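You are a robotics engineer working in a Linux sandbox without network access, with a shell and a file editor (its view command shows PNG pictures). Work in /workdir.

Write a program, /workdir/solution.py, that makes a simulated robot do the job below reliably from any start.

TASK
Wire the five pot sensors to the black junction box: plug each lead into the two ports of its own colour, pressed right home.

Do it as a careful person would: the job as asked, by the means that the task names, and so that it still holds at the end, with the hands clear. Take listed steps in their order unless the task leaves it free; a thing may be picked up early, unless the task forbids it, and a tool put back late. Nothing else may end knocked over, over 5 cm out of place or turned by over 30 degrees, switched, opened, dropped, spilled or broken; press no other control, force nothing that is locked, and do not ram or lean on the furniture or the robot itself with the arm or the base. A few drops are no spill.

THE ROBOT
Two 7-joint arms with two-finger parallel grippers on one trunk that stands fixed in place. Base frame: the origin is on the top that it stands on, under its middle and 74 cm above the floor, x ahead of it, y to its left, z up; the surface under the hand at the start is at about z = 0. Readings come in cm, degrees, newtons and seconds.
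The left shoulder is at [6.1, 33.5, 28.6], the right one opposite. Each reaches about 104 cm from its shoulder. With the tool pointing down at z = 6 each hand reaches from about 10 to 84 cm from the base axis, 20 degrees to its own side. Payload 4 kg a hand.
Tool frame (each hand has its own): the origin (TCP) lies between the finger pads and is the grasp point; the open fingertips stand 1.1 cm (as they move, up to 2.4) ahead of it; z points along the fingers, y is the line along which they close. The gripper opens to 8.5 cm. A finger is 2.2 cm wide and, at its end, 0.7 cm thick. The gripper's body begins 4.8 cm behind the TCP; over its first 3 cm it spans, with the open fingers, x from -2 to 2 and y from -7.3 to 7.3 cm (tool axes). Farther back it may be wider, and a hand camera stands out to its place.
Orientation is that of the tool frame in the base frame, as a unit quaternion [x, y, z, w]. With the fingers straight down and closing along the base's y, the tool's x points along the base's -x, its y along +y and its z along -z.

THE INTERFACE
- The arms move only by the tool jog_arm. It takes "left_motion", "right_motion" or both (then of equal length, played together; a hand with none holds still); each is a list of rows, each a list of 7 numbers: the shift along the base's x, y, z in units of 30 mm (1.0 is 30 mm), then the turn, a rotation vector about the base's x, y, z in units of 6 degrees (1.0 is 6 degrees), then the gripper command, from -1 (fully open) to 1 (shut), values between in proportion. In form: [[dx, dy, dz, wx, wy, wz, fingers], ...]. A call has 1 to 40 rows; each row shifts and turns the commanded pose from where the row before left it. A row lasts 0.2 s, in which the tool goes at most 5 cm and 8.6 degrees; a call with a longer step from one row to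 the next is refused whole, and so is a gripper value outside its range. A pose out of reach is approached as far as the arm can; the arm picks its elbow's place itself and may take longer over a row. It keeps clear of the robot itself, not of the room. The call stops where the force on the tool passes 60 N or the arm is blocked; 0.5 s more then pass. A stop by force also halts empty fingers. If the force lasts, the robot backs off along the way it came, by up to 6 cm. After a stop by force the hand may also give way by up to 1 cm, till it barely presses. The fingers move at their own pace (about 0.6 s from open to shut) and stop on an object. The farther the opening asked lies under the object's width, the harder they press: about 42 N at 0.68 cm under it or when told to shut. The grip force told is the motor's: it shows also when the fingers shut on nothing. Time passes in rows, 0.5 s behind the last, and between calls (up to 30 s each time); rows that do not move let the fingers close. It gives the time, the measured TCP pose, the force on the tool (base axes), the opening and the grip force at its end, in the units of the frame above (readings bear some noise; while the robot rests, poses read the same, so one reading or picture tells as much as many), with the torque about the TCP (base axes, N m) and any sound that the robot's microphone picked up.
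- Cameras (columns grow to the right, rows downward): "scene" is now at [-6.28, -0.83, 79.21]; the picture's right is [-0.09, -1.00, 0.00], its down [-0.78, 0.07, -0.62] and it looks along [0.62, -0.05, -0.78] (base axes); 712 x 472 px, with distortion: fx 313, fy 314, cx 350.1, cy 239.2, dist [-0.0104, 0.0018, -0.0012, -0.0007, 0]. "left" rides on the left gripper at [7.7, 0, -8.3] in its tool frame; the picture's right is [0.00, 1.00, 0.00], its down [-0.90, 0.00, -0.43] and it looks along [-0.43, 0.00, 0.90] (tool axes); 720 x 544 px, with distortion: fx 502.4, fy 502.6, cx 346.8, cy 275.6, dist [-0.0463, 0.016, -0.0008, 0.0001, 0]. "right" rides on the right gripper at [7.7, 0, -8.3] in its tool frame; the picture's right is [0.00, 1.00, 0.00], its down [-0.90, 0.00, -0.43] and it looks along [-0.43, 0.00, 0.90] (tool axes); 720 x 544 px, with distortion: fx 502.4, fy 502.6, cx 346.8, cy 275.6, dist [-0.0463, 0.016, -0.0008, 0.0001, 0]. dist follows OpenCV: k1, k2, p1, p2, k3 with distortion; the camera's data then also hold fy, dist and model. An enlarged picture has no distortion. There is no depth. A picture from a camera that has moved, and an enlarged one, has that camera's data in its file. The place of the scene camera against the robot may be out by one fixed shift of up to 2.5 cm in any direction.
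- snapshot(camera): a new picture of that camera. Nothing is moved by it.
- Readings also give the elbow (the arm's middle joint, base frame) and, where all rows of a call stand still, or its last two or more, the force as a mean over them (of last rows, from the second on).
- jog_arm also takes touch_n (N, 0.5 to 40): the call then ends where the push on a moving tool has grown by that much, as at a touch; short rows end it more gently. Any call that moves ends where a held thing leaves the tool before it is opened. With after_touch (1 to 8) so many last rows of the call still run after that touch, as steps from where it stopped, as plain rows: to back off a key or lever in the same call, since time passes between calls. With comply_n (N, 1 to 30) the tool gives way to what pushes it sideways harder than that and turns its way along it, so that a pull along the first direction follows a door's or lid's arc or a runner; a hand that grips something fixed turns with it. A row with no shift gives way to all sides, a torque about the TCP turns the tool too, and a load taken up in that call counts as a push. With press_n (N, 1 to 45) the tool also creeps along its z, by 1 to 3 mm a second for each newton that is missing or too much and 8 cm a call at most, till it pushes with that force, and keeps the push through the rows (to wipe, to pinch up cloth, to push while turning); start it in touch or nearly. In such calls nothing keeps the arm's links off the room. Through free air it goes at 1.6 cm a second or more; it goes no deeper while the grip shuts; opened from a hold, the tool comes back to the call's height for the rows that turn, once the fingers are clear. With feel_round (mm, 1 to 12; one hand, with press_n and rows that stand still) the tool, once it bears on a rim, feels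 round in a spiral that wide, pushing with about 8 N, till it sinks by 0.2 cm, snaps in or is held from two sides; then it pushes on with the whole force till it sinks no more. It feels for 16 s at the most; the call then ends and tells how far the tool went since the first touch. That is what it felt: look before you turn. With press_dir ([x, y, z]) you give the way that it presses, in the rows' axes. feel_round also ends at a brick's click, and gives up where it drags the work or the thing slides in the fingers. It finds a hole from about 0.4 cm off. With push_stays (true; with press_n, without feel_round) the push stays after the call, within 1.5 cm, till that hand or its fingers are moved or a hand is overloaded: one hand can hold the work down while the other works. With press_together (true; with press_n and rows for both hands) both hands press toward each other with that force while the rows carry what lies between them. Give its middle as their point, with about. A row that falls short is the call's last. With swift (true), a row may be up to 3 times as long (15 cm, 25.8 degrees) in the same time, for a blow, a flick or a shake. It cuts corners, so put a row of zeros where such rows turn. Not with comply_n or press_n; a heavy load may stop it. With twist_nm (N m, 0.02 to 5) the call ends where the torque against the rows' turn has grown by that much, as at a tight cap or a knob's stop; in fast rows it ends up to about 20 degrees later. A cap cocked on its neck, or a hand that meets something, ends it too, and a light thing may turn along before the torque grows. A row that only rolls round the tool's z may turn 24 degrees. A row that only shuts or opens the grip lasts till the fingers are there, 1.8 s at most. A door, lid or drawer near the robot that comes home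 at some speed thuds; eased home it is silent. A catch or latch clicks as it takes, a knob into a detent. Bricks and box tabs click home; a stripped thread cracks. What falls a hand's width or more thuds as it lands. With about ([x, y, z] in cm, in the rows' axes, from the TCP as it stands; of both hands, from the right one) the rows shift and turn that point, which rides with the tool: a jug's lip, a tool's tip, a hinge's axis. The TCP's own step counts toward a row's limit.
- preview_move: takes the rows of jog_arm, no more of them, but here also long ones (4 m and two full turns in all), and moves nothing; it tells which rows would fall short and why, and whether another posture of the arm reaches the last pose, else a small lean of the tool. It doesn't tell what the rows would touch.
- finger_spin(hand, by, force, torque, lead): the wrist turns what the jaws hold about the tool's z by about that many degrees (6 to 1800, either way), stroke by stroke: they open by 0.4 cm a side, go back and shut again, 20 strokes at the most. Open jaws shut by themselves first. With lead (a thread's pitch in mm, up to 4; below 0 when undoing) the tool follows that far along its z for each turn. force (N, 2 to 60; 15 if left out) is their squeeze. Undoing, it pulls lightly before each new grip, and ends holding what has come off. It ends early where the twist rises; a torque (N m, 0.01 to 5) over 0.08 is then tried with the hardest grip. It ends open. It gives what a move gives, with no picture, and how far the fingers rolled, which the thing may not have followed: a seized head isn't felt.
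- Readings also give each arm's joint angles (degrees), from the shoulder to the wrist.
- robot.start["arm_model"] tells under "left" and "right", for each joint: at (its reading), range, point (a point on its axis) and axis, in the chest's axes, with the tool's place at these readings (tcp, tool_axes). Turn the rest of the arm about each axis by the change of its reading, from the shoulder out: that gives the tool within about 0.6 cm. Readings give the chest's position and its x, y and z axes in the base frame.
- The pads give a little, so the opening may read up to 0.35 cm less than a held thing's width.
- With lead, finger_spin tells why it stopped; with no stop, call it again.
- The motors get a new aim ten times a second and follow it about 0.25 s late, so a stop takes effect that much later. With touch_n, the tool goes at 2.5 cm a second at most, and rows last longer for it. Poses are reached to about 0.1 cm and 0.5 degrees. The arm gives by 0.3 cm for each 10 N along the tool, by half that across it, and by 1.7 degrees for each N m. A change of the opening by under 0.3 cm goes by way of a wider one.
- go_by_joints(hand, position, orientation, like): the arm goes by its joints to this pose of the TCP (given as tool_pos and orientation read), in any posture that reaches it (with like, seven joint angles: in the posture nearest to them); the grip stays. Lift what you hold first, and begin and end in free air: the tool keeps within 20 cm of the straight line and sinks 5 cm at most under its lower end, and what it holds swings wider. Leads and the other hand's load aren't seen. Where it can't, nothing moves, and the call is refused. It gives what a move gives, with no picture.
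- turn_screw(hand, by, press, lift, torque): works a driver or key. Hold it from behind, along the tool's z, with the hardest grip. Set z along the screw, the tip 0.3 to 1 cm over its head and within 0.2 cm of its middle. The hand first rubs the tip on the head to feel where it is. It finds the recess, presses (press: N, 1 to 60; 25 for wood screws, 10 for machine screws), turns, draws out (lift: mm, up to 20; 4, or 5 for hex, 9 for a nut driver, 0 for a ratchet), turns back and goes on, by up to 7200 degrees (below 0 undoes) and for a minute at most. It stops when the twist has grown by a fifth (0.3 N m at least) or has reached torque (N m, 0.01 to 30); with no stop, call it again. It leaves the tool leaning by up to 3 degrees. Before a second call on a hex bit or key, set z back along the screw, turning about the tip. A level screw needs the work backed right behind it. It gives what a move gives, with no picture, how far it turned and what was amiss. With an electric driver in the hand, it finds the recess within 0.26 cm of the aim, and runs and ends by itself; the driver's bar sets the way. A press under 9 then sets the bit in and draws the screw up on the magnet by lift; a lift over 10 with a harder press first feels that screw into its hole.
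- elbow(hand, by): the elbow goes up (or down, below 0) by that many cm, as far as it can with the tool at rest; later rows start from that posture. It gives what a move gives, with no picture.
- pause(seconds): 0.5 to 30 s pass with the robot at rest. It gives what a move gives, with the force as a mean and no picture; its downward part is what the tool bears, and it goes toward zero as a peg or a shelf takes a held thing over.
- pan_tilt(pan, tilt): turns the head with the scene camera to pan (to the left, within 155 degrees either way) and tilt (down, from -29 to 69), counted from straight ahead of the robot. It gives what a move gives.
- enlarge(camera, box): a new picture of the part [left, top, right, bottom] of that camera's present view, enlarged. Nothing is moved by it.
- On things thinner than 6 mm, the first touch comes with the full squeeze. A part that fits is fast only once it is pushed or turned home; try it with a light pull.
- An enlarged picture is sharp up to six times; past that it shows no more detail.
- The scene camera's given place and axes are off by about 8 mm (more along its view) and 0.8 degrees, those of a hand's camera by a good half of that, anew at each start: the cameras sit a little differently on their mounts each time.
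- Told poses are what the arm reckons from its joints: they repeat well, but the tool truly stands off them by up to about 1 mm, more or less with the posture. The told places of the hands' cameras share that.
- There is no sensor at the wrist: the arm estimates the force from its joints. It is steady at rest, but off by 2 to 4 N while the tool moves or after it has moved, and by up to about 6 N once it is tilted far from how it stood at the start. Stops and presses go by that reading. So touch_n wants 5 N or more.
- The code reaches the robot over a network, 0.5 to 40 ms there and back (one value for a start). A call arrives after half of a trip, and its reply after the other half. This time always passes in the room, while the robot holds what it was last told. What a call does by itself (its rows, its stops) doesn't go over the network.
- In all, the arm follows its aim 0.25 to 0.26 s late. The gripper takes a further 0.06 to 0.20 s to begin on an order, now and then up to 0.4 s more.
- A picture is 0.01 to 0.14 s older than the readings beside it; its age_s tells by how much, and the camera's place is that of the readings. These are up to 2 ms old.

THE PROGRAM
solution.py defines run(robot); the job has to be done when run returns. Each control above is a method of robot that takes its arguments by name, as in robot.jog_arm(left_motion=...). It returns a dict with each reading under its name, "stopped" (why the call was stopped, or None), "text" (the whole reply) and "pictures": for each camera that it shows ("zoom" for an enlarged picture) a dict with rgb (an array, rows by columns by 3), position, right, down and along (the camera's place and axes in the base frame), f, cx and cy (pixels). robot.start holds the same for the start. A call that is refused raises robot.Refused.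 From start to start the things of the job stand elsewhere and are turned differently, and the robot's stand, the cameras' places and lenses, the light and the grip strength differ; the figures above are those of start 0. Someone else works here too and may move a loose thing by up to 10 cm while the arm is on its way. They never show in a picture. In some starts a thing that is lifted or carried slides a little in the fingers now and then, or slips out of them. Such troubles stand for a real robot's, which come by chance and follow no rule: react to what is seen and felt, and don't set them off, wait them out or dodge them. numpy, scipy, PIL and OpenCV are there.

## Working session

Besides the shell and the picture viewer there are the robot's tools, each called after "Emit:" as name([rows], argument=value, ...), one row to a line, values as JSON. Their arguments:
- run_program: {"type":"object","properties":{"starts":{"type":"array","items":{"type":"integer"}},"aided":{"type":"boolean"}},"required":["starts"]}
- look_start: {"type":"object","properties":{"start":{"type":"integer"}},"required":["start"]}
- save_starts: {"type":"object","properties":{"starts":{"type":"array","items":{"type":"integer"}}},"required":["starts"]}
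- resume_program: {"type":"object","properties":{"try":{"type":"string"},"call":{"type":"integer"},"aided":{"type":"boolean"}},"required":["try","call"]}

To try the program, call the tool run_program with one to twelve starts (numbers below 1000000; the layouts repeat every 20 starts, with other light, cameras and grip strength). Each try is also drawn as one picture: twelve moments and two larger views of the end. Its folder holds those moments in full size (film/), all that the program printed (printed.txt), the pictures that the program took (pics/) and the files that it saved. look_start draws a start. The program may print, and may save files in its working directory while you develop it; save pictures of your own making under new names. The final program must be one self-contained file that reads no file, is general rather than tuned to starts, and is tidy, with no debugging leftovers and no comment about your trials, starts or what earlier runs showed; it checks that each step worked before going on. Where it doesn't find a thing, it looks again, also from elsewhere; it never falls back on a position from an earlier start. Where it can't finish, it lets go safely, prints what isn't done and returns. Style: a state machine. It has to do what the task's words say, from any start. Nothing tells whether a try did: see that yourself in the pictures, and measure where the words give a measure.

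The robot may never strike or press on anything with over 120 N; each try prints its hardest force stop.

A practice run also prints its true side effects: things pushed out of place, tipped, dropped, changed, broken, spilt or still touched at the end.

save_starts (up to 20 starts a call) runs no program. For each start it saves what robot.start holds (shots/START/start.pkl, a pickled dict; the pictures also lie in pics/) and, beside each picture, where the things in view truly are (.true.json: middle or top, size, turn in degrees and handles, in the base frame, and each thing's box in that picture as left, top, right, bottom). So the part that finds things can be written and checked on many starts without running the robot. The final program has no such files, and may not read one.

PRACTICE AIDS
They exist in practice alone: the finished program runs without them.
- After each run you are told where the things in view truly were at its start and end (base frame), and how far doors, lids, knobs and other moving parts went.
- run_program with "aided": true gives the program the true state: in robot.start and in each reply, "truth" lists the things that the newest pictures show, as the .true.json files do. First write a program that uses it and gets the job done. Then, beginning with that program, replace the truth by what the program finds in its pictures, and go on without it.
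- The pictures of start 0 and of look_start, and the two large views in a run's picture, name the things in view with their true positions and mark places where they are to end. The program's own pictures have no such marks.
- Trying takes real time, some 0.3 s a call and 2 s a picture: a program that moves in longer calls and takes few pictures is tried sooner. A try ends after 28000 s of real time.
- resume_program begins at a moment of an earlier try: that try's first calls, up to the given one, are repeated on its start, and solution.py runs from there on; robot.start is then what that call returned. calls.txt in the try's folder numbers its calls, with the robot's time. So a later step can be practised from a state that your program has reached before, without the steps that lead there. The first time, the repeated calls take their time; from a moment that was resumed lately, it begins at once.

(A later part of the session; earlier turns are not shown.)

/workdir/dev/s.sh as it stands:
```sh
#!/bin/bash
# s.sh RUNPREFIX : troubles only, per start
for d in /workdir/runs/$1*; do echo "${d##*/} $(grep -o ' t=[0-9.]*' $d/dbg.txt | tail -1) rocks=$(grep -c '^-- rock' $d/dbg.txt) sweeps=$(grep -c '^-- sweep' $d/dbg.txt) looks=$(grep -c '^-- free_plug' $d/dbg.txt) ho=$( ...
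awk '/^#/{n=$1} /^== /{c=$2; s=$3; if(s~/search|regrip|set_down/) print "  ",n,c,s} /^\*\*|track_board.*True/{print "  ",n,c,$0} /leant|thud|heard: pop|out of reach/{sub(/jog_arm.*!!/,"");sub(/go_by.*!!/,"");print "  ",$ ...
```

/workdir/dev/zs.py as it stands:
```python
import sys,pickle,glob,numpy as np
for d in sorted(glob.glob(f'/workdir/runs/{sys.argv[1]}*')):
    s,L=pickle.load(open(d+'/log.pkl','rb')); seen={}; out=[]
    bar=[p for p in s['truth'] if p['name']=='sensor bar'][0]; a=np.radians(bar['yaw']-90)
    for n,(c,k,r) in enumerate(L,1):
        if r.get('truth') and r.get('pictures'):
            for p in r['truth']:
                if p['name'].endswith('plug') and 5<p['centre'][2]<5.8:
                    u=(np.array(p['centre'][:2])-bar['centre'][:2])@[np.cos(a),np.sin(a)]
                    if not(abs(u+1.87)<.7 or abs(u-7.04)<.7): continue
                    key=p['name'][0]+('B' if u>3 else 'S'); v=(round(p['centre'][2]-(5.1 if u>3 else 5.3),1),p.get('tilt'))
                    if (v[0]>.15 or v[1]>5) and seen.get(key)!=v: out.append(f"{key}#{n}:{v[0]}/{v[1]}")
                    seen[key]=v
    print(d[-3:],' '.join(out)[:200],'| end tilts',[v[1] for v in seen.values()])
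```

Emit:
run_program(starts=[260,261,262,264,265,266,269,299,263,283,303,323], aided=true)

```text
start 260: the program ran to its end; ended at 1112 s after 539 calls; force stops 0; side effects: none; picture: runs/030_start260/film.png
truly, at the start (base frame, cm): red lead middle [73.1, 46.2, 0.2]; red plug middle [64.2, 39.5, 0.7], turned 117.0 degrees; red plug middle [62.4, 43.1, 0.7], turned 117.0 degrees; yellow lead middle [66.5, -34.9, 0.3]; yellow plug middle [58.7, -43.9, 0.7], turned 129.0 degrees; yellow plug middle [55.5, -36.9, 0.7], turned 117.0 degrees; green lead middle [29.9, -36.4, 0.3]; green plug middle [30.1, -25.3, 0.7], turned -10.0 degrees; green plug middle [34.0, -26.1, 0.7], turned -10.0 degrees; blue lead middle [62.8, -46.7, 0.9]; blue plug middle [52.5, -48.7, 0.7], turned -57.0 degrees; blue plug middle [54.0, -40.6, 0.8], turned 139.0 degrees; white lead middle [59.5, 46.1, 0.3]; white plug middle [48.3, 46.4, 0.7], turned 55.0 degrees; white plug middle [50.8, 49.5, 0.7], turned 53.0 degrees; sensor bar middle [54.3, 4.0, 2.7], turned 95.0 degrees
truly, at the end (base frame, cm): red lead middle [55.9, -5.4, 6.3]; red plug middle [61.8, 0.1, 5.2], turned -67.0 degrees; red plug middle [53.8, -8.8, 5.4], turned -24.0 degrees; yellow lead middle [53.3, 5.1, 7.4]; yellow plug middle [60.9, 9.2, 5.1], turned -119.0 degrees; yellow plug middle [53.1, -2.5, 5.3], turned -38.0 degrees; green lead middle [58.8, 0.2, 9.7]; green plug middle [62.0, -4.5, 5.2], turned -102.0 degrees; green plug middle [52.5, 3.9, 5.3], turned -13.0 degrees; blue lead middle [58.5, 6.6, 9.8]; blue plug middle [60.5, 13.8, 5.1], turned 70.0 degrees; blue plug middle [51.9, 10.2, 5.3], turned -134.0 degrees; white lead middle [53.2, 11.5, 6.9]; white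 plug middle [61.3, 4.6, 5.1], turned -52.0 degrees; white plug middle [51.4, 16.6, 5.3], turned 48.0 degrees; sensor bar middle [54.3, 4.0, 2.7], turned 95.0 degrees
All ten plugs are pressed home.

start 261: the program ran to its end; ended at 1508 s after 691 calls; force stops 0; side effects: white lead sensor is still touched; white lead box is still touched; picture: runs/030_start261/film.png
truly, at the start (base frame, cm): red lead middle [65.8, 36.0, 0.3]; red plug middle [57.8, 28.3, 0.7], turned 126.0 degrees; red plug middle [55.6, 31.6, 0.7], turned 126.0 degrees; yellow lead middle [69.3, -32.6, 0.2]; yellow plug middle [61.0, -40.0, 0.7], turned 118.0 degrees; yellow plug middle [58.9, -36.6, 0.7], turned 120.0 degrees; green lead middle [35.6, -60.2, 0.3]; green plug middle [36.7, -49.2, 0.7], turned -15.0 degrees; green plug middle [40.5, -50.3, 0.7], turned -15.0 degrees; blue lead middle [56.5, -51.9, 0.3]; blue plug middle [48.2, -59.2, 0.7], turned 123.0 degrees; blue plug middle [46.2, -55.8, 0.7], turned 123.0 degrees; white lead middle [47.9, 39.8, 0.3]; white plug middle [38.1, 34.8, 0.7], turned 108.0 degrees; white plug middle [36.9, 38.6, 0.7], turned 108.0 degrees; sensor bar middle [50.5, -4.9, 2.7], turned 72.0 degrees
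truly, at the end (base frame, cm): red lead middle [53.2, -18.0, 13.4]; red plug middle [44.8, -16.6, 5.3], turned -37.0 degrees; red plug middle [55.7, -11.5, 5.2], turned -118.0 degrees; yellow lead middle [50.1, -2.1, 8.0]; yellow plug middle [58.6, -2.7, 5.2], turned -127.0 degrees; yellow plug middle [46.8, -10.5, 5.3], turned -32.0 degrees; green lead middle [53.0, -7.8, 6.7]; green plug middle [54.3, -15.9, 5.2], turned -120.0 degrees; green plug middle [48.9, -4.4, 5.4], turned -24.0 degrees; blue lead middle [53.6, 4.3, 8.0]; blue plug middle [60.1, 1.6, 5.1], turned -110.0 degrees; blue plug middle [50.8, 1.7, 5.3], turned -41.0 degrees; white lead middle [44.9, -14.1, 14.8]; white plug middle [57.1, -7.1, 8.2], turned -74.0 degrees; white plug middle [33.1, -19.9, 17.7], turned -102.0 degrees; sensor bar middle [50.5, -5.0, 2.7], turned 72.0 degrees
crash

start 262: the program ran to its end; ended at 1275 s after 600 calls; force stops 0; side effects: none; picture: runs/030_start262/film.png
truly, at the start (base frame, cm): red lead middle [73.3, 54.8, 0.2]; red plug middle [62.5, 52.4, 0.7], turned 91.0 degrees; red plug middle [62.3, 56.4, 0.7], turned 92.0 degrees; yellow lead middle [73.4, -32.6, 0.2]; yellow plug middle [62.9, -29.0, 0.7], turned 64.0 degrees; yellow plug middle [64.9, -25.5, 0.7], turned 59.0 degrees; green lead middle [47.3, -27.3, 0.3]; green plug middle [39.5, -19.4, 0.7], turned 36.0 degrees; green plug middle [42.8, -17.2, 0.7], turned 36.0 degrees; blue lead middle [69.7, -44.6, 0.3]; blue plug middle [59.0, -41.6, 0.7], turned 65.0 degrees; blue plug middle [60.8, -38.0, 0.7], turned 65.0 degrees; white lead middle [70.6, 65.9, 0.3]; white plug middle [60.3, 61.9, 0.7], turned 103.0 degrees; white plug middle [59.6, 65.8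, 0.7], turned 103.0 degrees; sensor bar middle [53.0, 17.0, 2.7], turned 105.0 degrees
truly, at the end (base frame, cm): red lead middle [54.3, 10.9, 6.0]; red plug middle [61.0, 14.4, 5.1], turned -63.0 degrees; red plug middle [54.7, 4.2, 5.3], turned -11.0 degrees; yellow lead middle [58.6, 16.7, 10.4]; yellow plug middle [53.0, 10.4, 5.3], turned 44.0 degrees; yellow plug middle [58.6, 23.2, 5.1], turned 164.0 degrees; green lead middle [59.2, 16.8, 6.6]; green plug middle [62.2, 10.0, 5.1], turned -112.0 degrees; green plug middle [51.3, 16.5, 5.3], turned -16.0 degrees; blue lead middle [48.7, 27.1, 8.4]; blue plug middle [57.3, 27.8, 5.1], turned -109.0 degrees; blue plug middle [49.6, 22.7, 5.3], turned 2.0 degrees; white lead middle [53.3, 22.8, 8.1]; white plug middle [59.8, 18.8, 5.2], turned -61.0 degrees; white plug middle [47.9, 28.9, 5.3], turned 14.0 degrees; sensor bar middle [53.0, 17.0, 2.7], turned 105.0 degrees
All ten plugs are pressed home.

start 264: the program ran to its end; ended at 1057 s after 502 calls; force stops 0; side effects: none; picture: runs/030_start264/film.png
truly, at the start (base frame, cm): red lead middle [49.0, 42.4, 0.3]; red plug middle [38.0, 41.3, 0.7], turned 88.0 degrees; red plug middle [38.2, 45.3, 0.7], turned 88.0 degrees; yellow lead middle [66.7, -29.7, 0.3]; yellow plug middle [56.3, -33.7, 0.7], turned 102.0 degrees; yellow plug middle [55.6, -29.8, 0.7], turned 102.0 degrees; green lead middle [39.2, -31.5, 0.3]; green plug middle [39.4, -20.4, 0.7], turned -10.0 degrees; green plug middle [43.3, -21.2, 0.7], turned -10.0 degrees; blue lead middle [70.9, -49.5, 0.3]; blue plug middle [60.0, -48.0, 0.7], turned 74.0 degrees; blue plug middle [61.2, -44.2, 0.7], turned 74.0 degrees; white lead middle [51.9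, 62.7, 0.3]; white plug middle [41.9, 57.9, 0.7], turned 107.0 degrees; white plug middle [40.9, 61.8, 0.7], turned 107.0 degrees; sensor bar middle [52.5, 12.8, 2.7], turned 91.0 degrees
truly, at the end (base frame, cm): red lead middle [59.7, -0.2, 10.9]; red plug middle [50.9, 0.0, 5.4], turned -17.0 degrees; red plug middle [59.6, 8.3, 5.1], turned -123.0 degrees; yellow lead middle [59.7, 8.0, 10.3]; yellow plug middle [50.8, 6.4, 5.3], turned 33.0 degrees; yellow plug middle [59.5, 17.5, 5.1], turned -117.0 degrees; green lead middle [58.5, 11.6, 6.7]; green plug middle [59.6, 3.7, 5.1], turned -122.0 degrees; green plug middle [50.8, 12.8, 5.4], turned 0.0 degrees; blue lead middle [51.0, 23.4, 7.6]; blue plug middle [59.3, 22.1, 5.2], turned -120.0 degrees; blue plug middle [50.7, 19.2, 5.3], turned -18.0 degrees; white lead middle [54.8, 19.8, 6.7]; white plug middle [59.5, 12.9, 5.1], turned -79.0 degrees; white plug middle [50.6, 25.6, 5.3], turned 5.0 degrees
All ten plugs are pressed home.

start 265: the program ran to its end; ended at 1195 s after 567 calls; force stops 0; side effects: none; picture: runs/030_start265/film.png
truly, at the start (base frame, cm): red lead middle [73.6, 47.9, 0.2]; red plug middle [63.2, 44.0, 0.7], turned 99.0 degrees; red plug middle [62.5, 47.9, 0.7], turned 100.0 degrees; yellow lead middle [64.5, -25.6, 0.3]; yellow plug middle [56.7, -33.4, 0.7], turned 127.0 degrees; yellow plug middle [54.4, -30.2, 0.7], turned 127.0 degrees; green lead middle [36.6, -29.1, 0.3]; green plug middle [33.2, -18.5, 0.7], turned 9.0 degrees; green plug middle [37.2, -18.1, 0.7], turned 8.0 degrees; blue lead middle [64.3, -48.0, 0.3]; blue plug middle [53.3, -46.2, 0.7], turned 72.0 degrees; blue plug middle [54.7, -42.5, 0.7], turned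 72.0 degrees; white lead middle [55.9, 63.4, 0.3]; white plug middle [44.9, 62.9, 0.7], turned 84.0 degrees; white plug middle [45.4, 66.9, 0.7], turned 83.0 degrees; sensor bar middle [50.2, 10.1, 2.7], turned 99.0 degrees
truly, at the end (base frame, cm): red lead middle [59.7, -1.3, 10.9]; red plug middle [50.4, -2.8, 5.3], turned -25.0 degrees; red plug middle [57.9, 6.7, 5.1], turned -112.0 degrees; yellow lead middle [56.5, 5.2, 11.0]; yellow plug middle [49.4, 3.5, 5.3], turned 34.0 degrees; yellow plug middle [56.5, 15.7, 5.1], turned -108.0 degrees; green lead middle [56.6, 9.4, 7.7]; green plug middle [58.6, 2.1, 5.1], turned -115.0 degrees; green plug middle [48.5, 9.9, 5.3], turned -6.0 degrees; blue lead middle [49.9, 19.1, 11.3]; blue plug middle [55.8, 20.3, 5.1], turned -114.0 degrees; blue plug middle [47.4, 16.1, 5.5], turned -30.0 degrees; white lead middle [52.2, 19.5, 6.6]; white plug middle [57.2, 11.2, 5.1], turned -84.0 degrees; white plug middle [46.5, 22.5, 5.3], turned 8.0 degrees
All ten plugs are pressed home.

start 266: the program ran to its end; ended at 1453 s after 669 calls; force stops 0; side effects: none; picture: runs/030_start266/film.png
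truly, at the start (base frame, cm): red lead middle [74.2, 34.1, 0.2]; red plug middle [64.3, 29.1, 0.7], turned 103.0 degrees; red plug middle [63.2, 33.0, 0.7], turned 104.0 degrees; yellow lead middle [64.4, -47.4, 0.4]; yellow plug middle [54.4, -42.6, 0.7], turned 15.0 degrees; yellow plug middle [56.7, -39.4, 0.7], turned 58.0 degrees; green lead middle [37.9, -38.3, 0.3]; green plug middle [35.3, -27.5, 0.7], turned 5.0 degrees; green plug middle [39.2, -27.3, 0.7], turned 5.0 degrees; blue lead middle [60.8, -53.0, 0.3]; blue plug middle [50.1, -55.9, 0.7], turned 97.0 degrees; blue plug middle [49.8, -51.9, 0.7], turned 97.0 degrees; white lead middle [55.9, 47.6, 0.3]; white plug middle [44.9, 47.1, 0.7], turned 84.0 degrees; white plug middle [45.4, 51.0, 0.7], turned 84.0 degrees; sensor bar middle [53.4, -0.9, 2.7], turned 95.0 degrees
truly, at the end (base frame, cm): red lead middle [53.6, -6.8, 5.7]; red plug middle [60.8, -4.8, 5.2], turned -76.0 degrees; red plug middle [52.8, -13.8, 5.3], turned -21.0 degrees; yellow lead middle [52.7, 2.1, 8.8]; yellow plug middle [59.8, 4.3, 5.2], turned -114.0 degrees; yellow plug middle [52.2, -7.3, 5.4], turned -23.0 degrees; green lead middle [58.8, -3.2, 7.5]; green plug middle [61.2, -9.3, 5.4], turned -102.0 degrees; green plug middle [51.6, -1.0, 5.3], turned -22.0 degrees; blue lead middle [51.8, 6.8, 9.1]; blue plug middle [59.4, 8.9, 5.2], turned -116.0 degrees; blue plug middle [50.9, 5.3, 5.5], turned -13.0 degrees; white lead middle [52.9, 2.0, 10.9]; white plug middle [50.5, 11.7, 5.3], turned -40.0 degrees; white plug middle [60.4, -0.3, 5.2], turned -117.0 degrees; sensor bar middle [53.4, -0.9, 2.7], turned 95.0 degrees
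All ten plugs are pressed home.

start 269: the program ran to its end; ended at 1232 s after 578 calls; force stops 1, the hardest at 60 N; side effects: none; picture: runs/030_start269/film.png
truly, at the start (base frame, cm): red lead middle [66.9, 48.5, 0.3]; red plug middle [58.7, 41.0, 0.7], turned 124.0 degrees; red plug middle [56.6, 44.4, 0.7], turned 125.0 degrees; yellow lead middle [55.9, -33.3, 0.3]; yellow plug middle [46.1, -38.4, 0.7], turned 108.0 degrees; yellow plug middle [44.9, -34.5, 0.7], turned 109.0 degrees; green lead middle [37.6, -47.6, 0.3]; green plug middle [35.2, -36.7, 0.7], turned 4.0 degrees; green plug middle [39.2, -36.6, 0.7], turned 3.0 degrees; blue lead middle [62.0, -46.4, 0.3]; blue plug middle [51.8, -50.8, 0.7], turned 105.0 degrees; blue plug middle [50.9, -46.9, 0.7], turned 105.0 degrees; white lead middle [46.2, 45.7, 0.3]; white plug middle [35.4, 43.0, 0.7], turned 95.0 degrees; white plug middle [35.2, 47.0, 0.7], turned 95.0 degrees; sensor bar middle [50.1, 2.5, 2.7], turned 74.0 degrees
truly, at the end (base frame, cm): red lead middle [47.8, -3.0, 7.4]; red plug middle [55.6, -3.9, 5.2], turned -120.0 degrees; red plug middle [45.0, -9.4, 5.4], turned -15.0 degrees; yellow lead middle [53.9, -4.0, 8.3]; yellow plug middle [46.6, -3.2, 5.4], turned 27.0 degrees; yellow plug middle [58.1, 5.0, 5.1], turned -119.0 degrees; green lead middle [50.3, -2.2, 6.8]; green plug middle [54.3, -8.2, 5.1], turned -120.0 degrees; green plug middle [48.4, 3.0, 5.3], turned -62.0 degrees; blue lead middle [53.7, 14.2, 6.6]; blue plug middle [59.5, 9.5, 5.2], turned -122.0 degrees; blue plug middle [50.1, 9.2, 5.4], turned -59.0 degrees; white lead middle [50.2, 6.1, 7.4]; white plug middle [51.9, 15.3, 5.3], turned -17.0 degrees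; white plug middle [56.9, 0.6, 5.2], turned -123.0 degrees; sensor bar middle [50.1, 2.5, 2.7], turned 74.0 degrees
All ten plugs are pressed home.

start 299: the program ran to its end; ended at 1014 s after 486 calls; force stops 0; side effects: none; picture: runs/030_start299/film.png
truly, at the start (base frame, cm): red lead middle [74.7, 51.1, 0.1]; red plug middle [64.4, 47.0, 0.7], turned 96.0 degrees; red plug middle [63.6, 51.0, 0.7], turned 97.0 degrees; yellow lead middle [59.1, -15.6, 0.3]; yellow plug middle [49.9, -21.8, 0.7], turned 116.0 degrees; yellow plug middle [48.3, -18.1, 0.7], turned 116.0 degrees; green lead middle [33.1, -27.4, 0.3]; green plug middle [35.2, -16.5, 0.7], turned -20.0 degrees; green plug middle [38.9, -18.0, 0.7], turned -20.0 degrees; blue lead middle [65.3, -42.5, 0.3]; blue plug middle [54.3, -43.4, 0.7], turned 86.0 degrees; blue plug middle [54.7, -39.4, 0.7], turned 86.0 degrees; white lead middle [60.1, 68.1, 0.3]; white plug middle [50.0, 63.6, 0.7], turned 105.0 degrees; white plug middle [49.0, 67.5, 0.7], turned 105.0 degrees; sensor bar middle [50.9, 17.1, 2.7], turned 113.0 degrees
truly, at the end (base frame, cm): red lead middle [62.7, 7.4, 9.7]; red plug middle [54.2, 4.6, 5.3], turned -8.0 degrees; red plug middle [59.2, 15.6, 5.1], turned -104.0 degrees; yellow lead middle [59.7, 15.2, 9.8]; yellow plug middle [51.8, 10.5, 5.4], turned 34.0 degrees; yellow plug middle [55.6, 24.0, 5.1], turned -94.0 degrees; green lead middle [57.3, 18.0, 7.5]; green plug middle [61.0, 11.3, 5.1], turned -107.0 degrees; green plug middle [49.3, 16.4, 5.3], turned -8.0 degrees; blue lead middle [45.9, 25.9, 7.4]; blue plug middle [53.8, 28.4, 5.2], turned -102.0 degrees; blue plug middle [46.8, 22.3, 5.3], turned -16.0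 degrees; white lead middle [50.6, 26.5, 6.6]; white plug middle [57.4, 19.8, 5.1], turned -57.0 degrees; white plug middle [44.3, 28.2, 5.3], turned 26.0 degrees; sensor bar middle [50.9, 17.1, 2.7], turned 113.0 degrees
All ten plugs are pressed home.

start 263: the program ran to its end; ended at 924 s after 433 calls; force stops 0; side effects: none; picture: runs/030_start263/film.png
truly, at the start (base frame, cm): red lead middle [48.9, 36.0, 0.3]; red plug middle [37.8, 34.8, 0.7], turned 87.0 degrees; red plug middle [38.1, 38.8, 0.7], turned 88.0 degrees; yellow lead middle [61.2, -30.2, 0.3]; yellow plug middle [52.8, -37.3, 0.7], turned 122.0 degrees; yellow plug middle [50.8, -33.9, 0.7], turned 125.0 degrees; green lead middle [46.1, -35.3, 0.3]; green plug middle [50.9, -25.7, 0.7], turned -29.0 degrees; green plug middle [54.3, -27.7, 0.7], turned -28.0 degrees; blue lead middle [64.2, -52.5, 0.3]; blue plug middle [53.2, -51.4, 0.7], turned 76.0 degrees; blue plug middle [54.3, -47.5, 0.7], turned 76.0 degrees; white lead middle [57.8, 40.5, 0.3]; white plug middle [47.3, 43.9, 0.7], turned 63.0 degrees; white plug middle [49.2, 47.4, 0.7], turned 63.0 degrees; sensor bar middle [52.7, 5.2, 2.7], turned 82.0 degrees
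truly, at the end (base frame, cm): red lead middle [58.1, -9.0, 10.0]; red plug middle [49.2, -7.2, 5.4], turned -25.0 degrees; red plug middle [59.0, -0.3, 5.1], turned -117.0 degrees; yellow lead middle [59.3, -0.6, 9.9]; yellow plug middle [50.0, -0.8, 5.3], turned 27.0 degrees; yellow plug middle [60.3, 8.8, 5.1], turned -115.0 degrees; green lead middle [51.3, -4.4, 7.1]; green plug middle [50.9, 5.5, 5.3], turned -6.0 degrees; green plug middle [58.3, -4.9, 5.1], turned -118.0 degrees; blue lead middle [55.7, 18.3, 9.6]; blue plug middle [61.0, 13.4, 5.1], turned -120.0 degrees; blue plug middle [51.8, 11.9, 5.3], turned -28.0 degrees; white lead middle [58.2, 11.3, 14.0]; white plug middle [52.7, 18.2, 5.3], turned -13.0 degrees; white plug middle [59.6, 4.2, 5.1], turned -121.0 degrees; sensor bar middle [52.7, 5.2, 2.7], turned 82.0 degrees
All ten plugs are pressed home.

start 283: the program ran to its end; ended at 909 s after 429 calls; force stops 0; side effects: none; picture: runs/030_start283/film.png
truly, at the start (base frame, cm): red lead middle [48.9, 36.0, 0.3]; red plug middle [37.8, 34.8, 0.7], turned 87.0 degrees; red plug middle [38.1, 38.8, 0.7], turned 88.0 degrees; yellow lead middle [61.2, -30.2, 0.3]; yellow plug middle [52.8, -37.3, 0.7], turned 122.0 degrees; yellow plug middle [50.8, -33.9, 0.7], turned 125.0 degrees; green lead middle [46.1, -35.3, 0.3]; green plug middle [50.9, -25.7, 0.7], turned -29.0 degrees; green plug middle [54.3, -27.7, 0.7], turned -28.0 degrees; blue lead middle [64.2, -52.5, 0.3]; blue plug middle [53.2, -51.4, 0.7], turned 76.0 degrees; blue plug middle [54.3, -47.5, 0.7], turned 76.0 degrees; white lead middle [57.8, 40.5, 0.3]; white plug middle [47.3, 43.9, 0.7], turned 63.0 degrees; white plug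 middle [49.2, 47.4, 0.7], turned 63.0 degrees; sensor bar middle [52.7, 5.2, 2.7], turned 82.0 degrees
truly, at the end (base frame, cm): red lead middle [57.8, -9.1, 9.5]; red plug middle [49.1, -7.2, 5.3], turned -27.0 degrees; red plug middle [59.0, -0.3, 5.1], turned -136.0 degrees; yellow lead middle [59.3, -0.6, 9.6]; yellow plug middle [50.0, -0.8, 5.3], turned 31.0 degrees; yellow plug middle [60.3, 8.8, 5.1], turned -115.0 degrees; green lead middle [51.5, -4.5, 7.0]; green plug middle [50.9, 5.4, 5.3], turned 6.0 degrees; green plug middle [58.3, -4.9, 5.1], turned -121.0 degrees; blue lead middle [54.8, 17.0, 7.1]; blue plug middle [61.0, 13.3, 5.1], turned -112.0 degrees; blue plug middle [51.9, 11.8, 5.3], turned -29.0 degrees; white lead middle [54.9, 9.3, 14.5]; white plug middle [52.8, 18.2, 5.4], turned -12.0 degrees; white plug middle [59.7, 4.2, 5.1], turned -124.0 degrees; sensor bar middle [52.7, 5.2, 2.7], turned 82.0 degrees
All ten plugs are pressed home.

start 303: the program ran to its end; ended at 942 s after 431 calls; force stops 0; side effects: none; picture: runs/030_start303/film.png
truly, at the start (base frame, cm): red lead middle [48.9, 36.0, 0.3]; red plug middle [37.8, 34.8, 0.7], turned 87.0 degrees; red plug middle [38.1, 38.8, 0.7], turned 88.0 degrees; yellow lead middle [61.2, -30.2, 0.3]; yellow plug middle [52.8, -37.3, 0.7], turned 122.0 degrees; yellow plug middle [50.8, -33.9, 0.7], turned 125.0 degrees; green lead middle [46.1, -35.3, 0.3]; green plug middle [50.9, -25.7, 0.7], turned -29.0 degrees; green plug middle [54.3, -27.7, 0.7], turned -28.0 degrees; blue lead middle [64.2, -52.5, 0.3]; blue plug middle [53.2, -51.4, 0.7], turned 76.0 degrees; blue plug middle [54.3, -47.5, 0.7], turned 76.0 degrees; white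 lead middle [57.8, 40.5, 0.3]; white plug middle [47.3, 43.9, 0.7], turned 63.0 degrees; white plug middle [49.2, 47.4, 0.7], turned 63.0 degrees; sensor bar middle [52.7, 5.2, 2.7], turned 82.0 degrees
truly, at the end (base frame, cm): red lead middle [57.7, -9.0, 10.0]; red plug middle [49.1, -7.2, 5.3], turned -27.0 degrees; red plug middle [59.0, -0.3, 5.1], turned -138.0 degrees; yellow lead middle [59.1, -0.6, 9.9]; yellow plug middle [49.9, -0.9, 5.4], turned 31.0 degrees; yellow plug middle [60.3, 8.8, 5.1], turned -114.0 degrees; green lead middle [51.5, -4.3, 7.0]; green plug middle [50.9, 5.5, 5.3], turned -5.0 degrees; green plug middle [58.3, -4.9, 5.1], turned -119.0 degrees; blue lead middle [54.8, 17.0, 7.1]; blue plug middle [61.0, 13.3, 5.1], turned -112.0 degrees; blue plug middle [51.9, 11.8, 5.3], turned -30.0 degrees; white lead middle [55.1, 9.4, 14.6]; white plug middle [52.8, 18.1, 5.3], turned -12.0 degrees; white plug middle [59.7, 4.3, 5.1], turned -124.0 degrees; sensor bar middle [52.7, 5.2, 2.7], turned 82.0 degrees
All ten plugs are pressed home.

start 323: the program ran to its end; ended at 1487 s after 695 calls; force stops 0; side effects: none; picture: runs/030_start323/film.png
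truly, at the start (base frame, cm): red lead middle [48.9, 36.0, 0.3]; red plug middle [37.8, 34.8, 0.7], turned 87.0 degrees; red plug middle [38.1, 38.8, 0.7], turned 88.0 degrees; yellow lead middle [61.2, -30.2, 0.3]; yellow plug middle [52.8, -37.3, 0.7], turned 122.0 degrees; yellow plug middle [50.8, -33.9, 0.7], turned 125.0 degrees; green lead middle [46.1, -35.3, 0.3]; green plug middle [50.9, -25.7, 0.7], turned -29.0 degrees; green plug middle [54.3, -27.7, 0.7], turned -28.0 degrees; blue lead middle [64.2, -52.5, 0.3]; blue plug middle [53.2, -51.4, 0.7], turned 76.0 degrees; blue plug middle [54.3, -47.5, 0.7], turned 76.0 degrees; white lead middle [57.8, 40.5, 0.3]; white plug middle [47.3, 43.9, 0.7], turned 63.0 degrees; white plug middle [49.2, 47.4, 0.7], turned 63.0 degrees; sensor bar middle [52.7, 5.2, 2.7], turned 82.0 degrees
truly, at the end (base frame, cm): red lead middle [57.7, -6.4, 10.7]; red plug middle [48.8, -6.0, 5.3], turned -21.0 degrees; red plug middle [57.6, 2.2, 5.1], turned -108.0 degrees; yellow lead middle [51.7, 7.7, 7.9]; yellow plug middle [57.7, 11.5, 5.2], turned -112.0 degrees; yellow plug middle [48.8, 0.4, 5.3], turned -15.0 degrees; green lead middle [50.6, -2.8, 7.1]; green plug middle [48.8, 6.7, 5.3], turned 10.0 degrees; green plug middle [57.6, -2.4, 5.1], turned -113.0 degrees; blue lead middle [50.6, 13.4, 9.7]; blue plug middle [57.6, 16.0, 5.1], turned -120.0 degrees; blue plug middle [48.8, 13.2, 5.3], turned -136.0 degrees; white lead middle [56.3, 16.1, 11.5]; white plug middle [48.8, 19.6, 5.3], turned -1.0 degrees; white plug middle [57.6, 6.7, 5.2], turned -84.0 degrees; sensor bar middle [50.6, 6.8, 2.7], turned 90.0 degrees
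All ten plugs are pressed home.
```

```bash
cd /workdir; N=30 W=150 bash dev/s.sh 030; python dev/zs.py 030
```

```text
030_start260  t=1112.4 rocks=16 sweeps=10 looks=11 ho=10 | All ten plugs are pressed home.
   #429 green regrip
   #448 green regrip
   #467 red regrip
   #506 red regrip
030_start261  t=1507.9 rocks=12 sweeps=10 looks=29 ho=14 | crash
   #442 red regrip
   #461 white regrip
   #483 white regrip
   #491 white regrip
   #500  heard: pop
   #506  heard: pop
   #548 white ** hand_over : the free plug does not come to rest where it can be taken
   #592 white ** hand_over : the free plug does not come to rest where it can be taken
   #596 white set_down
   #600 white search
   #691 white ** CRASH Traceback (most recent call last): |   File "solution.py", line 1865, in run |     try: J.run() |          ~~~~~^^ |   File "so
030_start262  t=1274.7 rocks=16 sweeps=12 looks=12 ho=11 | All ten plugs are pressed home.
   #434 white regrip
   #453 white regrip
   #472 yellow regrip
   #511 yellow regrip
   #519 yellow regrip
   #528  heard: pop
   #533  right hand out of reach, approached as far as the arm can: row 13 (row 13: joint 6 at its end (1 is at the shoulder); short by 0.4 cm and 1.0
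030_start263  t=924.0 rocks=0 sweeps=10 looks=13 ho=10 | All ten plugs are pressed home.
030_start264  t=1056.7 rocks=12 sweeps=10 looks=12 ho=10 | All ten plugs are pressed home.
   #445 green regrip
   #463 yellow regrip
030_start265  t=1195.5 rocks=20 sweeps=10 looks=10 ho=10 | All ten plugs are pressed home.
   #432 blue regrip
   #451 blue regrip
   #498 blue regrip
   #522 blue ** let_go : a lead has caught on the right hand
   #547 blue regrip
030_start266  t=1453.3 rocks=25 sweeps=12 looks=13 ho=11 | All ten plugs are pressed home.
   #276 white ** let_go : a lead has caught on the right hand
   #450 blue ** let_go : a lead has caught on the right hand
   #481 green regrip
   #505 green regrip
   #530 white regrip
   #549 white regrip
   #556 white regrip
   #565  heard: pop
   #571  heard: pop
   #626 blue regrip
   #650 blue ** let_go : a lead has caught on the right hand
030_start269  t=1231.8 rocks=17 sweeps=12 looks=14 ho=11 | All ten plugs are pressed home.
   #451 red regrip
   #463 red regrip
   #472  heard: pop
   #477  heard: pop
   #539 yellow regrip
030_start283  t=908.9 rocks=0 sweeps=10 looks=12 ho=10 | All ten plugs are pressed home.
030_start299  t=1014.4 rocks=8 sweeps=10 looks=11 ho=10 | All ten plugs are pressed home.
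   #430 yellow regrip
   #448 yellow regrip
030_start303  t=941.7 rocks=0 sweeps=10 looks=12 ho=10 | All ten plugs are pressed home.
030_start323  t=1487.4 rocks=6 sweeps=14 looks=20 ho=12 | All ten plugs are pressed home.
   #446 white regrip
   #466 white ** let_go : a lead has caught on the right hand
   #470 blue regrip
   #472  heard: pop, pop
   #473 blue -- track_board[] -> True 
   #473 blue regrip
   #484 blue regrip
   #492  heard: pop
   #608 white regrip
   #616 white regrip
   #625  heard: pop
   #630  right hand out of reach, approached as far as the arm can: row 12 (row 12: joint 6 at its end (1 is at the shoulder); short by 0.9 cm and 1.0
260 gB#445:0.1/8 gB#452:0.2/3 rS#488:0.2/4 | end tilts [2, 1, 2, 4, 1, 1, 1, 0, 0, 0]
261 wS#477:0.1/9 wS#487:0.4/5 | end tilts [1, 3, 2, 1, 1, 5, 3, 0, 1, 0]
262 yB#450:0.4/11 yB#457:0.4/4 yB#488:0.4/3 | end tilts [0, 0, 1, 0, 1, 1, 1, 1, 2, 0]
263  | end tilts [0, 0, 1, 2, 0, 0, 0, 0, 0, 1]
264  | end tilts [0, 2, 1, 1, 1, 0, 1, 1, 2, 1]
265 bB#455:0.2/4 bB#467:0.2/3 bS#478:0.3/4 bB#514:0.2/2 bB#529:0.3/2 bS#529:0.2/3 | end tilts [0, 1, 1, 1, 0, 1, 1, 0, 1, 3]
266 wS#282:0.2/4 wB#282:0.2/4 wS#336:0.2/3 wB#336:0.2/3 wS#348:0.3/4 wB#348:0.2/4 wS#358:0.3/3 wB#358:0.2/3 wS#432:0.3/2 wB#432:0.2/2 bS#457:0.3/2 wB#457:0.2/1 gB#496:0.1/6 bS#496:0.3/1 gB#509:0.3/4 gB#52 | end tilts [2, 1, 2, 1, 3, 2, 3, 3, 4, 2]
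269 rB#467:0.4/4 yB#467:0.3/4 yB#485:0.3/3 yB#504:0.2/7 yB#512:0.3/4 yB#537:0.3/3 | end tilts [1, 1, 2, 3, 3, 0, 2, 1, 4, 1]
283  | end tilts [0, 2, 1, 0, 0, 1, 1, 1, 1, 2]
299  | end tilts [0, 1, 1, 1, 0, 0, 0, 2, 3, 1]
303  | end tilts [0, 1, 0, 1, 0, 1, 0, 3, 0, 1]
323 wS#333:0.3/2 wS#425:0.3/1 | end tilts [0, 1, 0, 0, 3, 3, 1, 1, 1, 3]
```

```bash
cd /workdir && cat dev/tr.sh dev/st.py; bash dev/tr.sh 030_start266 252 284
```

```text
#!/bin/bash
# tr.sh RUN FROM TO : compact trace
sed -n "/^#$2 /,/^#$3 /p" /workdir/runs/$1/dbg.txt | sed 's/ J\[[^]]*\]//g; s/ [0-9.]*s t=[0-9.]*//; s/ F\[[^]]*\]//g; s/jog_arm//; s/TRUTH *$//' | grep -v -E "enlarge|snapshot|PRINT" | cut -c1-${W:-170}
import sys,re; sys.path.insert(0,'/workdir/dev')
from load import *
def sheet(specs,cols=6,w=300):
    ims=[]
    for r,a,b in specs:
        s,L,P=runlog(r)
        ims+=[label(cv2.resize(P[n][1]['rgb'],(w,int(w*.755))),f'{r[-3:]}#{n}') for n in sorted(P) if a<=n<=b]
    tile(ims,cols)
if __name__=='__main__': sheet(eval(sys.argv[1]),*map(int,sys.argv[2:]))
#252  R[49.71, 12.63, 8.28] w1.39/30.4 !! stopped in row 7 (right hand): the force on the tool changed by as much as was asked; the commanded pose now lies on the row's l
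#253  R[49.83, 11.62, 8.34] w1.39/31.1
#254  R[49.8, 11.74, 8.45] w1.39/31.0
-- sweep_port['right'] -> 0.06 TRUTH [50.6, 11.9, 6.4]t7 [60.4, -0.2, 5.1]t0
#255  R[49.75, 11.59, 7.36] w1.39/30.7 !! the right tool went since the first touch: [-0.15, -0.01, -0.64] | heard: snap | stopped in row 3 (right hand): it sank and bear
-- tip -0.85
== white let_go held={'right': 'Plug([0.64 0.   1.9 ],[ 0.57 -0.    0.82])'}
#256  R[49.75, 11.59, 7.36] w2.55/0.0
#257  R[46.79, 11.4, 11.4] w2.55/0.2
-- back_off['right'] -> False TRUTH [50.5, 11.7, 5.4]t3 [60.4, -0.2, 5.1]t0
-- seat['right', 'white', 'right'] -> [1, 0.20] TRUTH [50.5, 11.7, 5.4]t3 [60.4, -0.2, 5.1]t0
#259  R[49.77, 11.66, 7.39] w2.55/0.1
#260  R[49.78, 11.63, 7.43] w1.39/30.9
-- take_from_port['right'] -> True TRUTH [50.5, 11.8, 5.4]t4 [60.4, -0.2, 5.1]t0
#261  R[49.77, 11.63, 7.42] w1.39/30.6
-- rock['right'] -> None TRUTH [50.5, 11.8, 5.4]t3 [60.4, -0.2, 5.1]t0
#262  R[50.12, 11.66, 7.5] w1.39/30.8
-- rock['right'] -> None TRUTH [50.6, 11.7, 5.4]t7 [60.4, -0.2, 5.1]t0
#263  R[49.55, 11.52, 7.24] w1.39/30.4
-- rock['right'] -> None TRUTH [50.4, 11.7, 5.3]t1 [60.4, -0.2, 5.1]t0
#264  R[49.84, 11.6, 7.34] w1.39/31.2
-- rock['right'] -> None TRUTH [50.6, 11.7, 5.4]t5 [60.4, -0.2, 5.1]t0
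-- tip -0.88
== white let_go held={'right': 'Plug([0.62 0.   1.92],[0.57 0.   0.82])'}
#265  R[49.83, 11.6, 7.34] w2.55/0.0
#266  R[49.76, 11.63, 6.46] w2.61/0.2 !! stopped in row 3 (right hand): the force on the tool changed by as much as was asked; the commanded pose now lies on the row's li
#267  R[51.61, 11.78, 11.18] w2.55/0.1
-- back_off['right'] -> True TRUTH [50.5, 11.7, 5.4]t3 [60.4, -0.2, 5.1]t0
-- seat['right', 'white', 'right'] -> [0, 0.22] TRUTH [50.5, 11.7, 5.4]t3 [60.4, -0.2, 5.1]t0
#269  R[55.37, 5.6, 21.68] w2.55/0.1 !! stopped in row 37 (right hand): the force on the tool changed by as much as was asked; the commanded pose now lies on the row's li
#270  R[51.69, 11.76, 11.25] w2.55/0.1
#271  R[61.66, 12.68, 18.95] w2.55/0.7 !! stopped in row 33 (right hand): the force on the tool changed by as much as was asked; the commanded pose now lies on the row's 
#272  R[51.73, 11.82, 11.3] w2.55/0.0
#273  R[55.62, 3.09, 21.62] w2.61/0.2 !! stopped in row 37 (right hand): the force on the tool changed by as much as was asked; the commanded pose now lies on the row's l
#274  R[51.69, 11.66, 11.22] w2.55/0.2
#275  R[54.09, 20.17, 14.64] w2.64/1.2 !! stopped in row 24 (right hand): the force on the tool changed by as much as was asked; the commanded pose now lies on the row's 
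#276  R[51.51, 11.85, 11.27] w2.61/0.4
** let_go raised Trouble: a lead has caught on the right hand
== white recover held={}
#277 pause
#278  L[40.02, 44.24, 29.98] w2.81/0.1
#279  R[51.52, 11.89, 11.28] w2.75/0.2
#280  R[48.04, 11.53, 17.01] w2.75/0.1
== yellow pick_up held={}
#281 go_by_joints R[65.45, -46.01, 26.46] w2.75/0.0
#283  R[56.83, -39.14, 8.65] w2.75/0.0
```

```bash
cd /workdir && grep -h "^-- back_off" runs/030*/dbg.txt | cut -c1-32 | sort | uniq -c; grep -n "^-- back_off.*True" runs/030*/dbg.txt | cut -c1-80; bash dev/tr.sh 030_start323 318 345
```

```text
     67 -- back_off['left'] -> False TRU
     16 -- back_off['left'] -> True TRUT
     65 -- back_off['right'] -> False TR
     15 -- back_off['right'] -> True TRU
runs/030_start260/dbg.txt:604:-- back_off['left'] -> True TRUTH [61.9, -4.7, 5.2
runs/030_start260/dbg.txt:635:-- back_off['left'] -> True TRUTH [62.1, -4.6, 5.2
runs/030_start260/dbg.txt:667:-- back_off['right'] -> True TRUTH [61.8, 0.1, 5.2
runs/030_start260/dbg.txt:734:-- back_off['right'] -> True TRUTH [61.8, 0.1, 5.2
runs/030_start261/dbg.txt:124:-- back_off['left'] -> True TRUTH [54.3, -15.9, 5.
runs/030_start261/dbg.txt:627:-- back_off['left'] -> True TRUTH [44.8, -16.6, 5.
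runs/030_start261/dbg.txt:659:-- back_off['right'] -> True TRUTH [53.0, 7.6, 5.4
runs/030_start262/dbg.txt:618:-- back_off['left'] -> True TRUTH [59.7, 18.7, 5.2
runs/030_start262/dbg.txt:649:-- back_off['left'] -> True TRUTH [59.7, 18.8, 5.2
runs/030_start262/dbg.txt:681:-- back_off['right'] -> True TRUTH [53.1, 10.3, 5.
runs/030_start264/dbg.txt:253:-- back_off['right'] -> True TRUTH [51.0, 0.0, 5.4
runs/030_start264/dbg.txt:631:-- back_off['right'] -> True TRUTH [59.6, 3.7, 5.1
runs/030_start264/dbg.txt:662:-- back_off['left'] -> True TRUTH [50.8, 6.4, 5.3]
runs/030_start265/dbg.txt:318:-- back_off['left'] -> True TRUTH [57.2, 11.2, 5.1
runs/030_start265/dbg.txt:615:-- back_off['left'] -> True TRUTH [55.7, 20.2, 5.2
runs/030_start265/dbg.txt:647:-- back_off['right'] -> True TRUTH [55.7, 20.2, 5.
runs/030_start265/dbg.txt:724:-- back_off['right'] -> True TRUTH [55.7, 20.2, 5.
runs/030_start265/dbg.txt:803:-- back_off['left'] -> True TRUTH [55.8, 20.3, 5.1
runs/030_start266/dbg.txt:350:-- back_off['right'] -> True TRUTH [50.5, 11.7, 5.
runs/030_start266/dbg.txt:585:-- back_off['right'] -> True TRUTH [59.5, 8.9, 5.1
runs/030_start266/dbg.txt:683:-- back_off['left'] -> True TRUTH [61.1, -9.5, 5.2
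runs/030_start266/dbg.txt:720:-- back_off['left'] -> True TRUTH [61.0, -9.5, 5.2
runs/030_start266/dbg.txt:758:-- back_off['left'] -> True TRUTH [50.5, 11.7, 5.6
runs/030_start266/dbg.txt:844:-- back_off['left'] -> True TRUTH [36.2, -13.1, 18
runs/030_start266/dbg.txt:897:-- back_off['right'] -> True TRUTH [59.5, 8.9, 5.1
runs/030_start269/dbg.txt:415:-- back_off['left'] -> True TRUTH [34.1, -8.0, 18.
runs/030_start269/dbg.txt:459:-- back_off['right'] -> True TRUTH [46.7, -3.2, 5.
runs/030_start269/dbg.txt:773:-- back_off['left'] -> True TRUTH [46.6, -3.2, 5.4
runs/030_start299/dbg.txt:637:-- back_off['right'] -> True TRUTH [51.8, 10.5, 5.
runs/030_start323/dbg.txt:545:-- back_off['right'] -> True TRUTH [61.0, 13.3, 5.
runs/030_start323/dbg.txt:618:-- back_off['right'] -> True TRUTH [52.9, 18.2, 5.
#318  L[60.74, 9.21, 8.23] w1.4/31.8
-- sweep_port['left'] -> 0.14 TRUTH [60.4, 8.7, 6.2]t1 [36.4, -4.2, 18.5]t32
#319  L[60.69, 9.37, 7.16] w1.4/31.9 !! the left tool went since the first touch: [0.01, 0.09, -0.69] | heard: snap | stopped in row 3 (left hand): it sank and bears agai
-- tip -0.80
== yellow let_go held={'left': 'Plug([0.62 0.   1.84],[0.57 0.   0.82])', 'right': 'Plug([0.67 0.   1.86],[0.57 0.   0.82])'}
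#320  L[60.69, 9.38, 7.16] w2.67/0.2
#321  L[62.15, 11.93, 11.22] w2.67/0.0
-- back_off['left'] -> False TRUTH [60.3, 8.8, 5.1]t0 [36.4, -4.2, 18.5]t32
-- seat['left', 'yellow', 'left'] -> [0, 0.06] TRUTH [60.3, 8.8, 5.1]t0 [36.4, -4.2, 18.5]t32
#323  L[67.45, 12.97, 10.62] w2.64/0.0 !! stopped in row 17 (left hand): the force on the tool changed by as much as was asked; the commanded pose now lies on the row's l
#324  L[62.09, 11.96, 11.41] w2.67/0.1
#325  L[56.3, 8.94, 14.6] w2.64/0.1 !! stopped in row 25 (left hand): the force on the tool changed by as much as was asked; the commanded pose now lies on the row's line
#326  L[62.19, 11.91, 11.35] w2.67/0.1
#327  L[53.71, 12.91, 13.44] w2.64/0.2 !! stopped in row 23 (left hand): the force on the tool changed by as much as was asked; the commanded pose now lies on the row's l
#328  L[62.23, 12.07, 11.43] w2.67/0.1
#329  L[55.34, 3.84, 23.76] w2.67/0.0
#330  L[55.32, 3.79, 26.92] w2.67/0.0
#331 go_by_joints L[40.0, 48.03, 30.0] w2.67/0.0
== yellow carry_to_port held={'right': 'Plug([0.67 0.   1.86],[0.57 0.   0.82])'}
#332 go_by_joints R[39.63, 0.45, 22.72] w1.49/31.6
-- track_board[] -> False TRUTH [60.3, 8.8, 5.1]t0 [40.1, 0.4, 20.8]t2
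#334  R[49.62, -0.99, 10.21] w1.49/32.0
== yellow push_in held={'right': 'Plug([0.67 0.   1.86],[0.57 0.   0.82])'}
-- line_up['right'] -> None TRUTH [60.3, 8.8, 5.1]t0 [50.1, -1.1, 8.2]t2
#336  R[49.66, 0.24, 9.0] w1.49/31.9
#337  R[49.6, 0.25, 8.22] w1.49/31.5 !! stopped in row 8 (right hand): the force on the tool changed by as much as was asked; the commanded pose now lies on the row's lin
#338  R[49.59, -0.67, 8.33] w1.49/31.5
#339  R[49.54, -0.83, 8.32] w1.49/31.9
-- sweep_port['right'] -> 0.01 TRUTH [60.3, 8.8, 5.1]t0 [50.0, -0.9, 6.4]t1
#340  R[49.51, -0.78, 7.3] w1.49/31.4 !! the right tool went since the first touch: [-0.02, -0.02, -0.66] | heard: snap | stopped in row 3 (right hand): it sank and bears
-- tip -0.90
== yellow let_go held={'right': 'Plug([0.67 0.   1.86],[0.57 0.   0.82])'}
#341  R[49.51, -0.79, 7.3] w2.64/0.0
#342  R[46.67, -0.3, 11.33] w2.64/0.1
-- back_off['right'] -> False TRUTH [60.3, 8.8, 5.1]t1 [50.0, -0.8, 5.3]t1
-- seat['right', 'yellow', 'right'] -> [0, 0.02] TRUTH [60.3, 8.8, 5.1]t1 [50.0, -0.8, 5.3]t1
#344  R[39.62, 0.63, 22.62] w2.64/0.1
#345  R[39.62, 0.64, 22.62] w2.64/0.1
```

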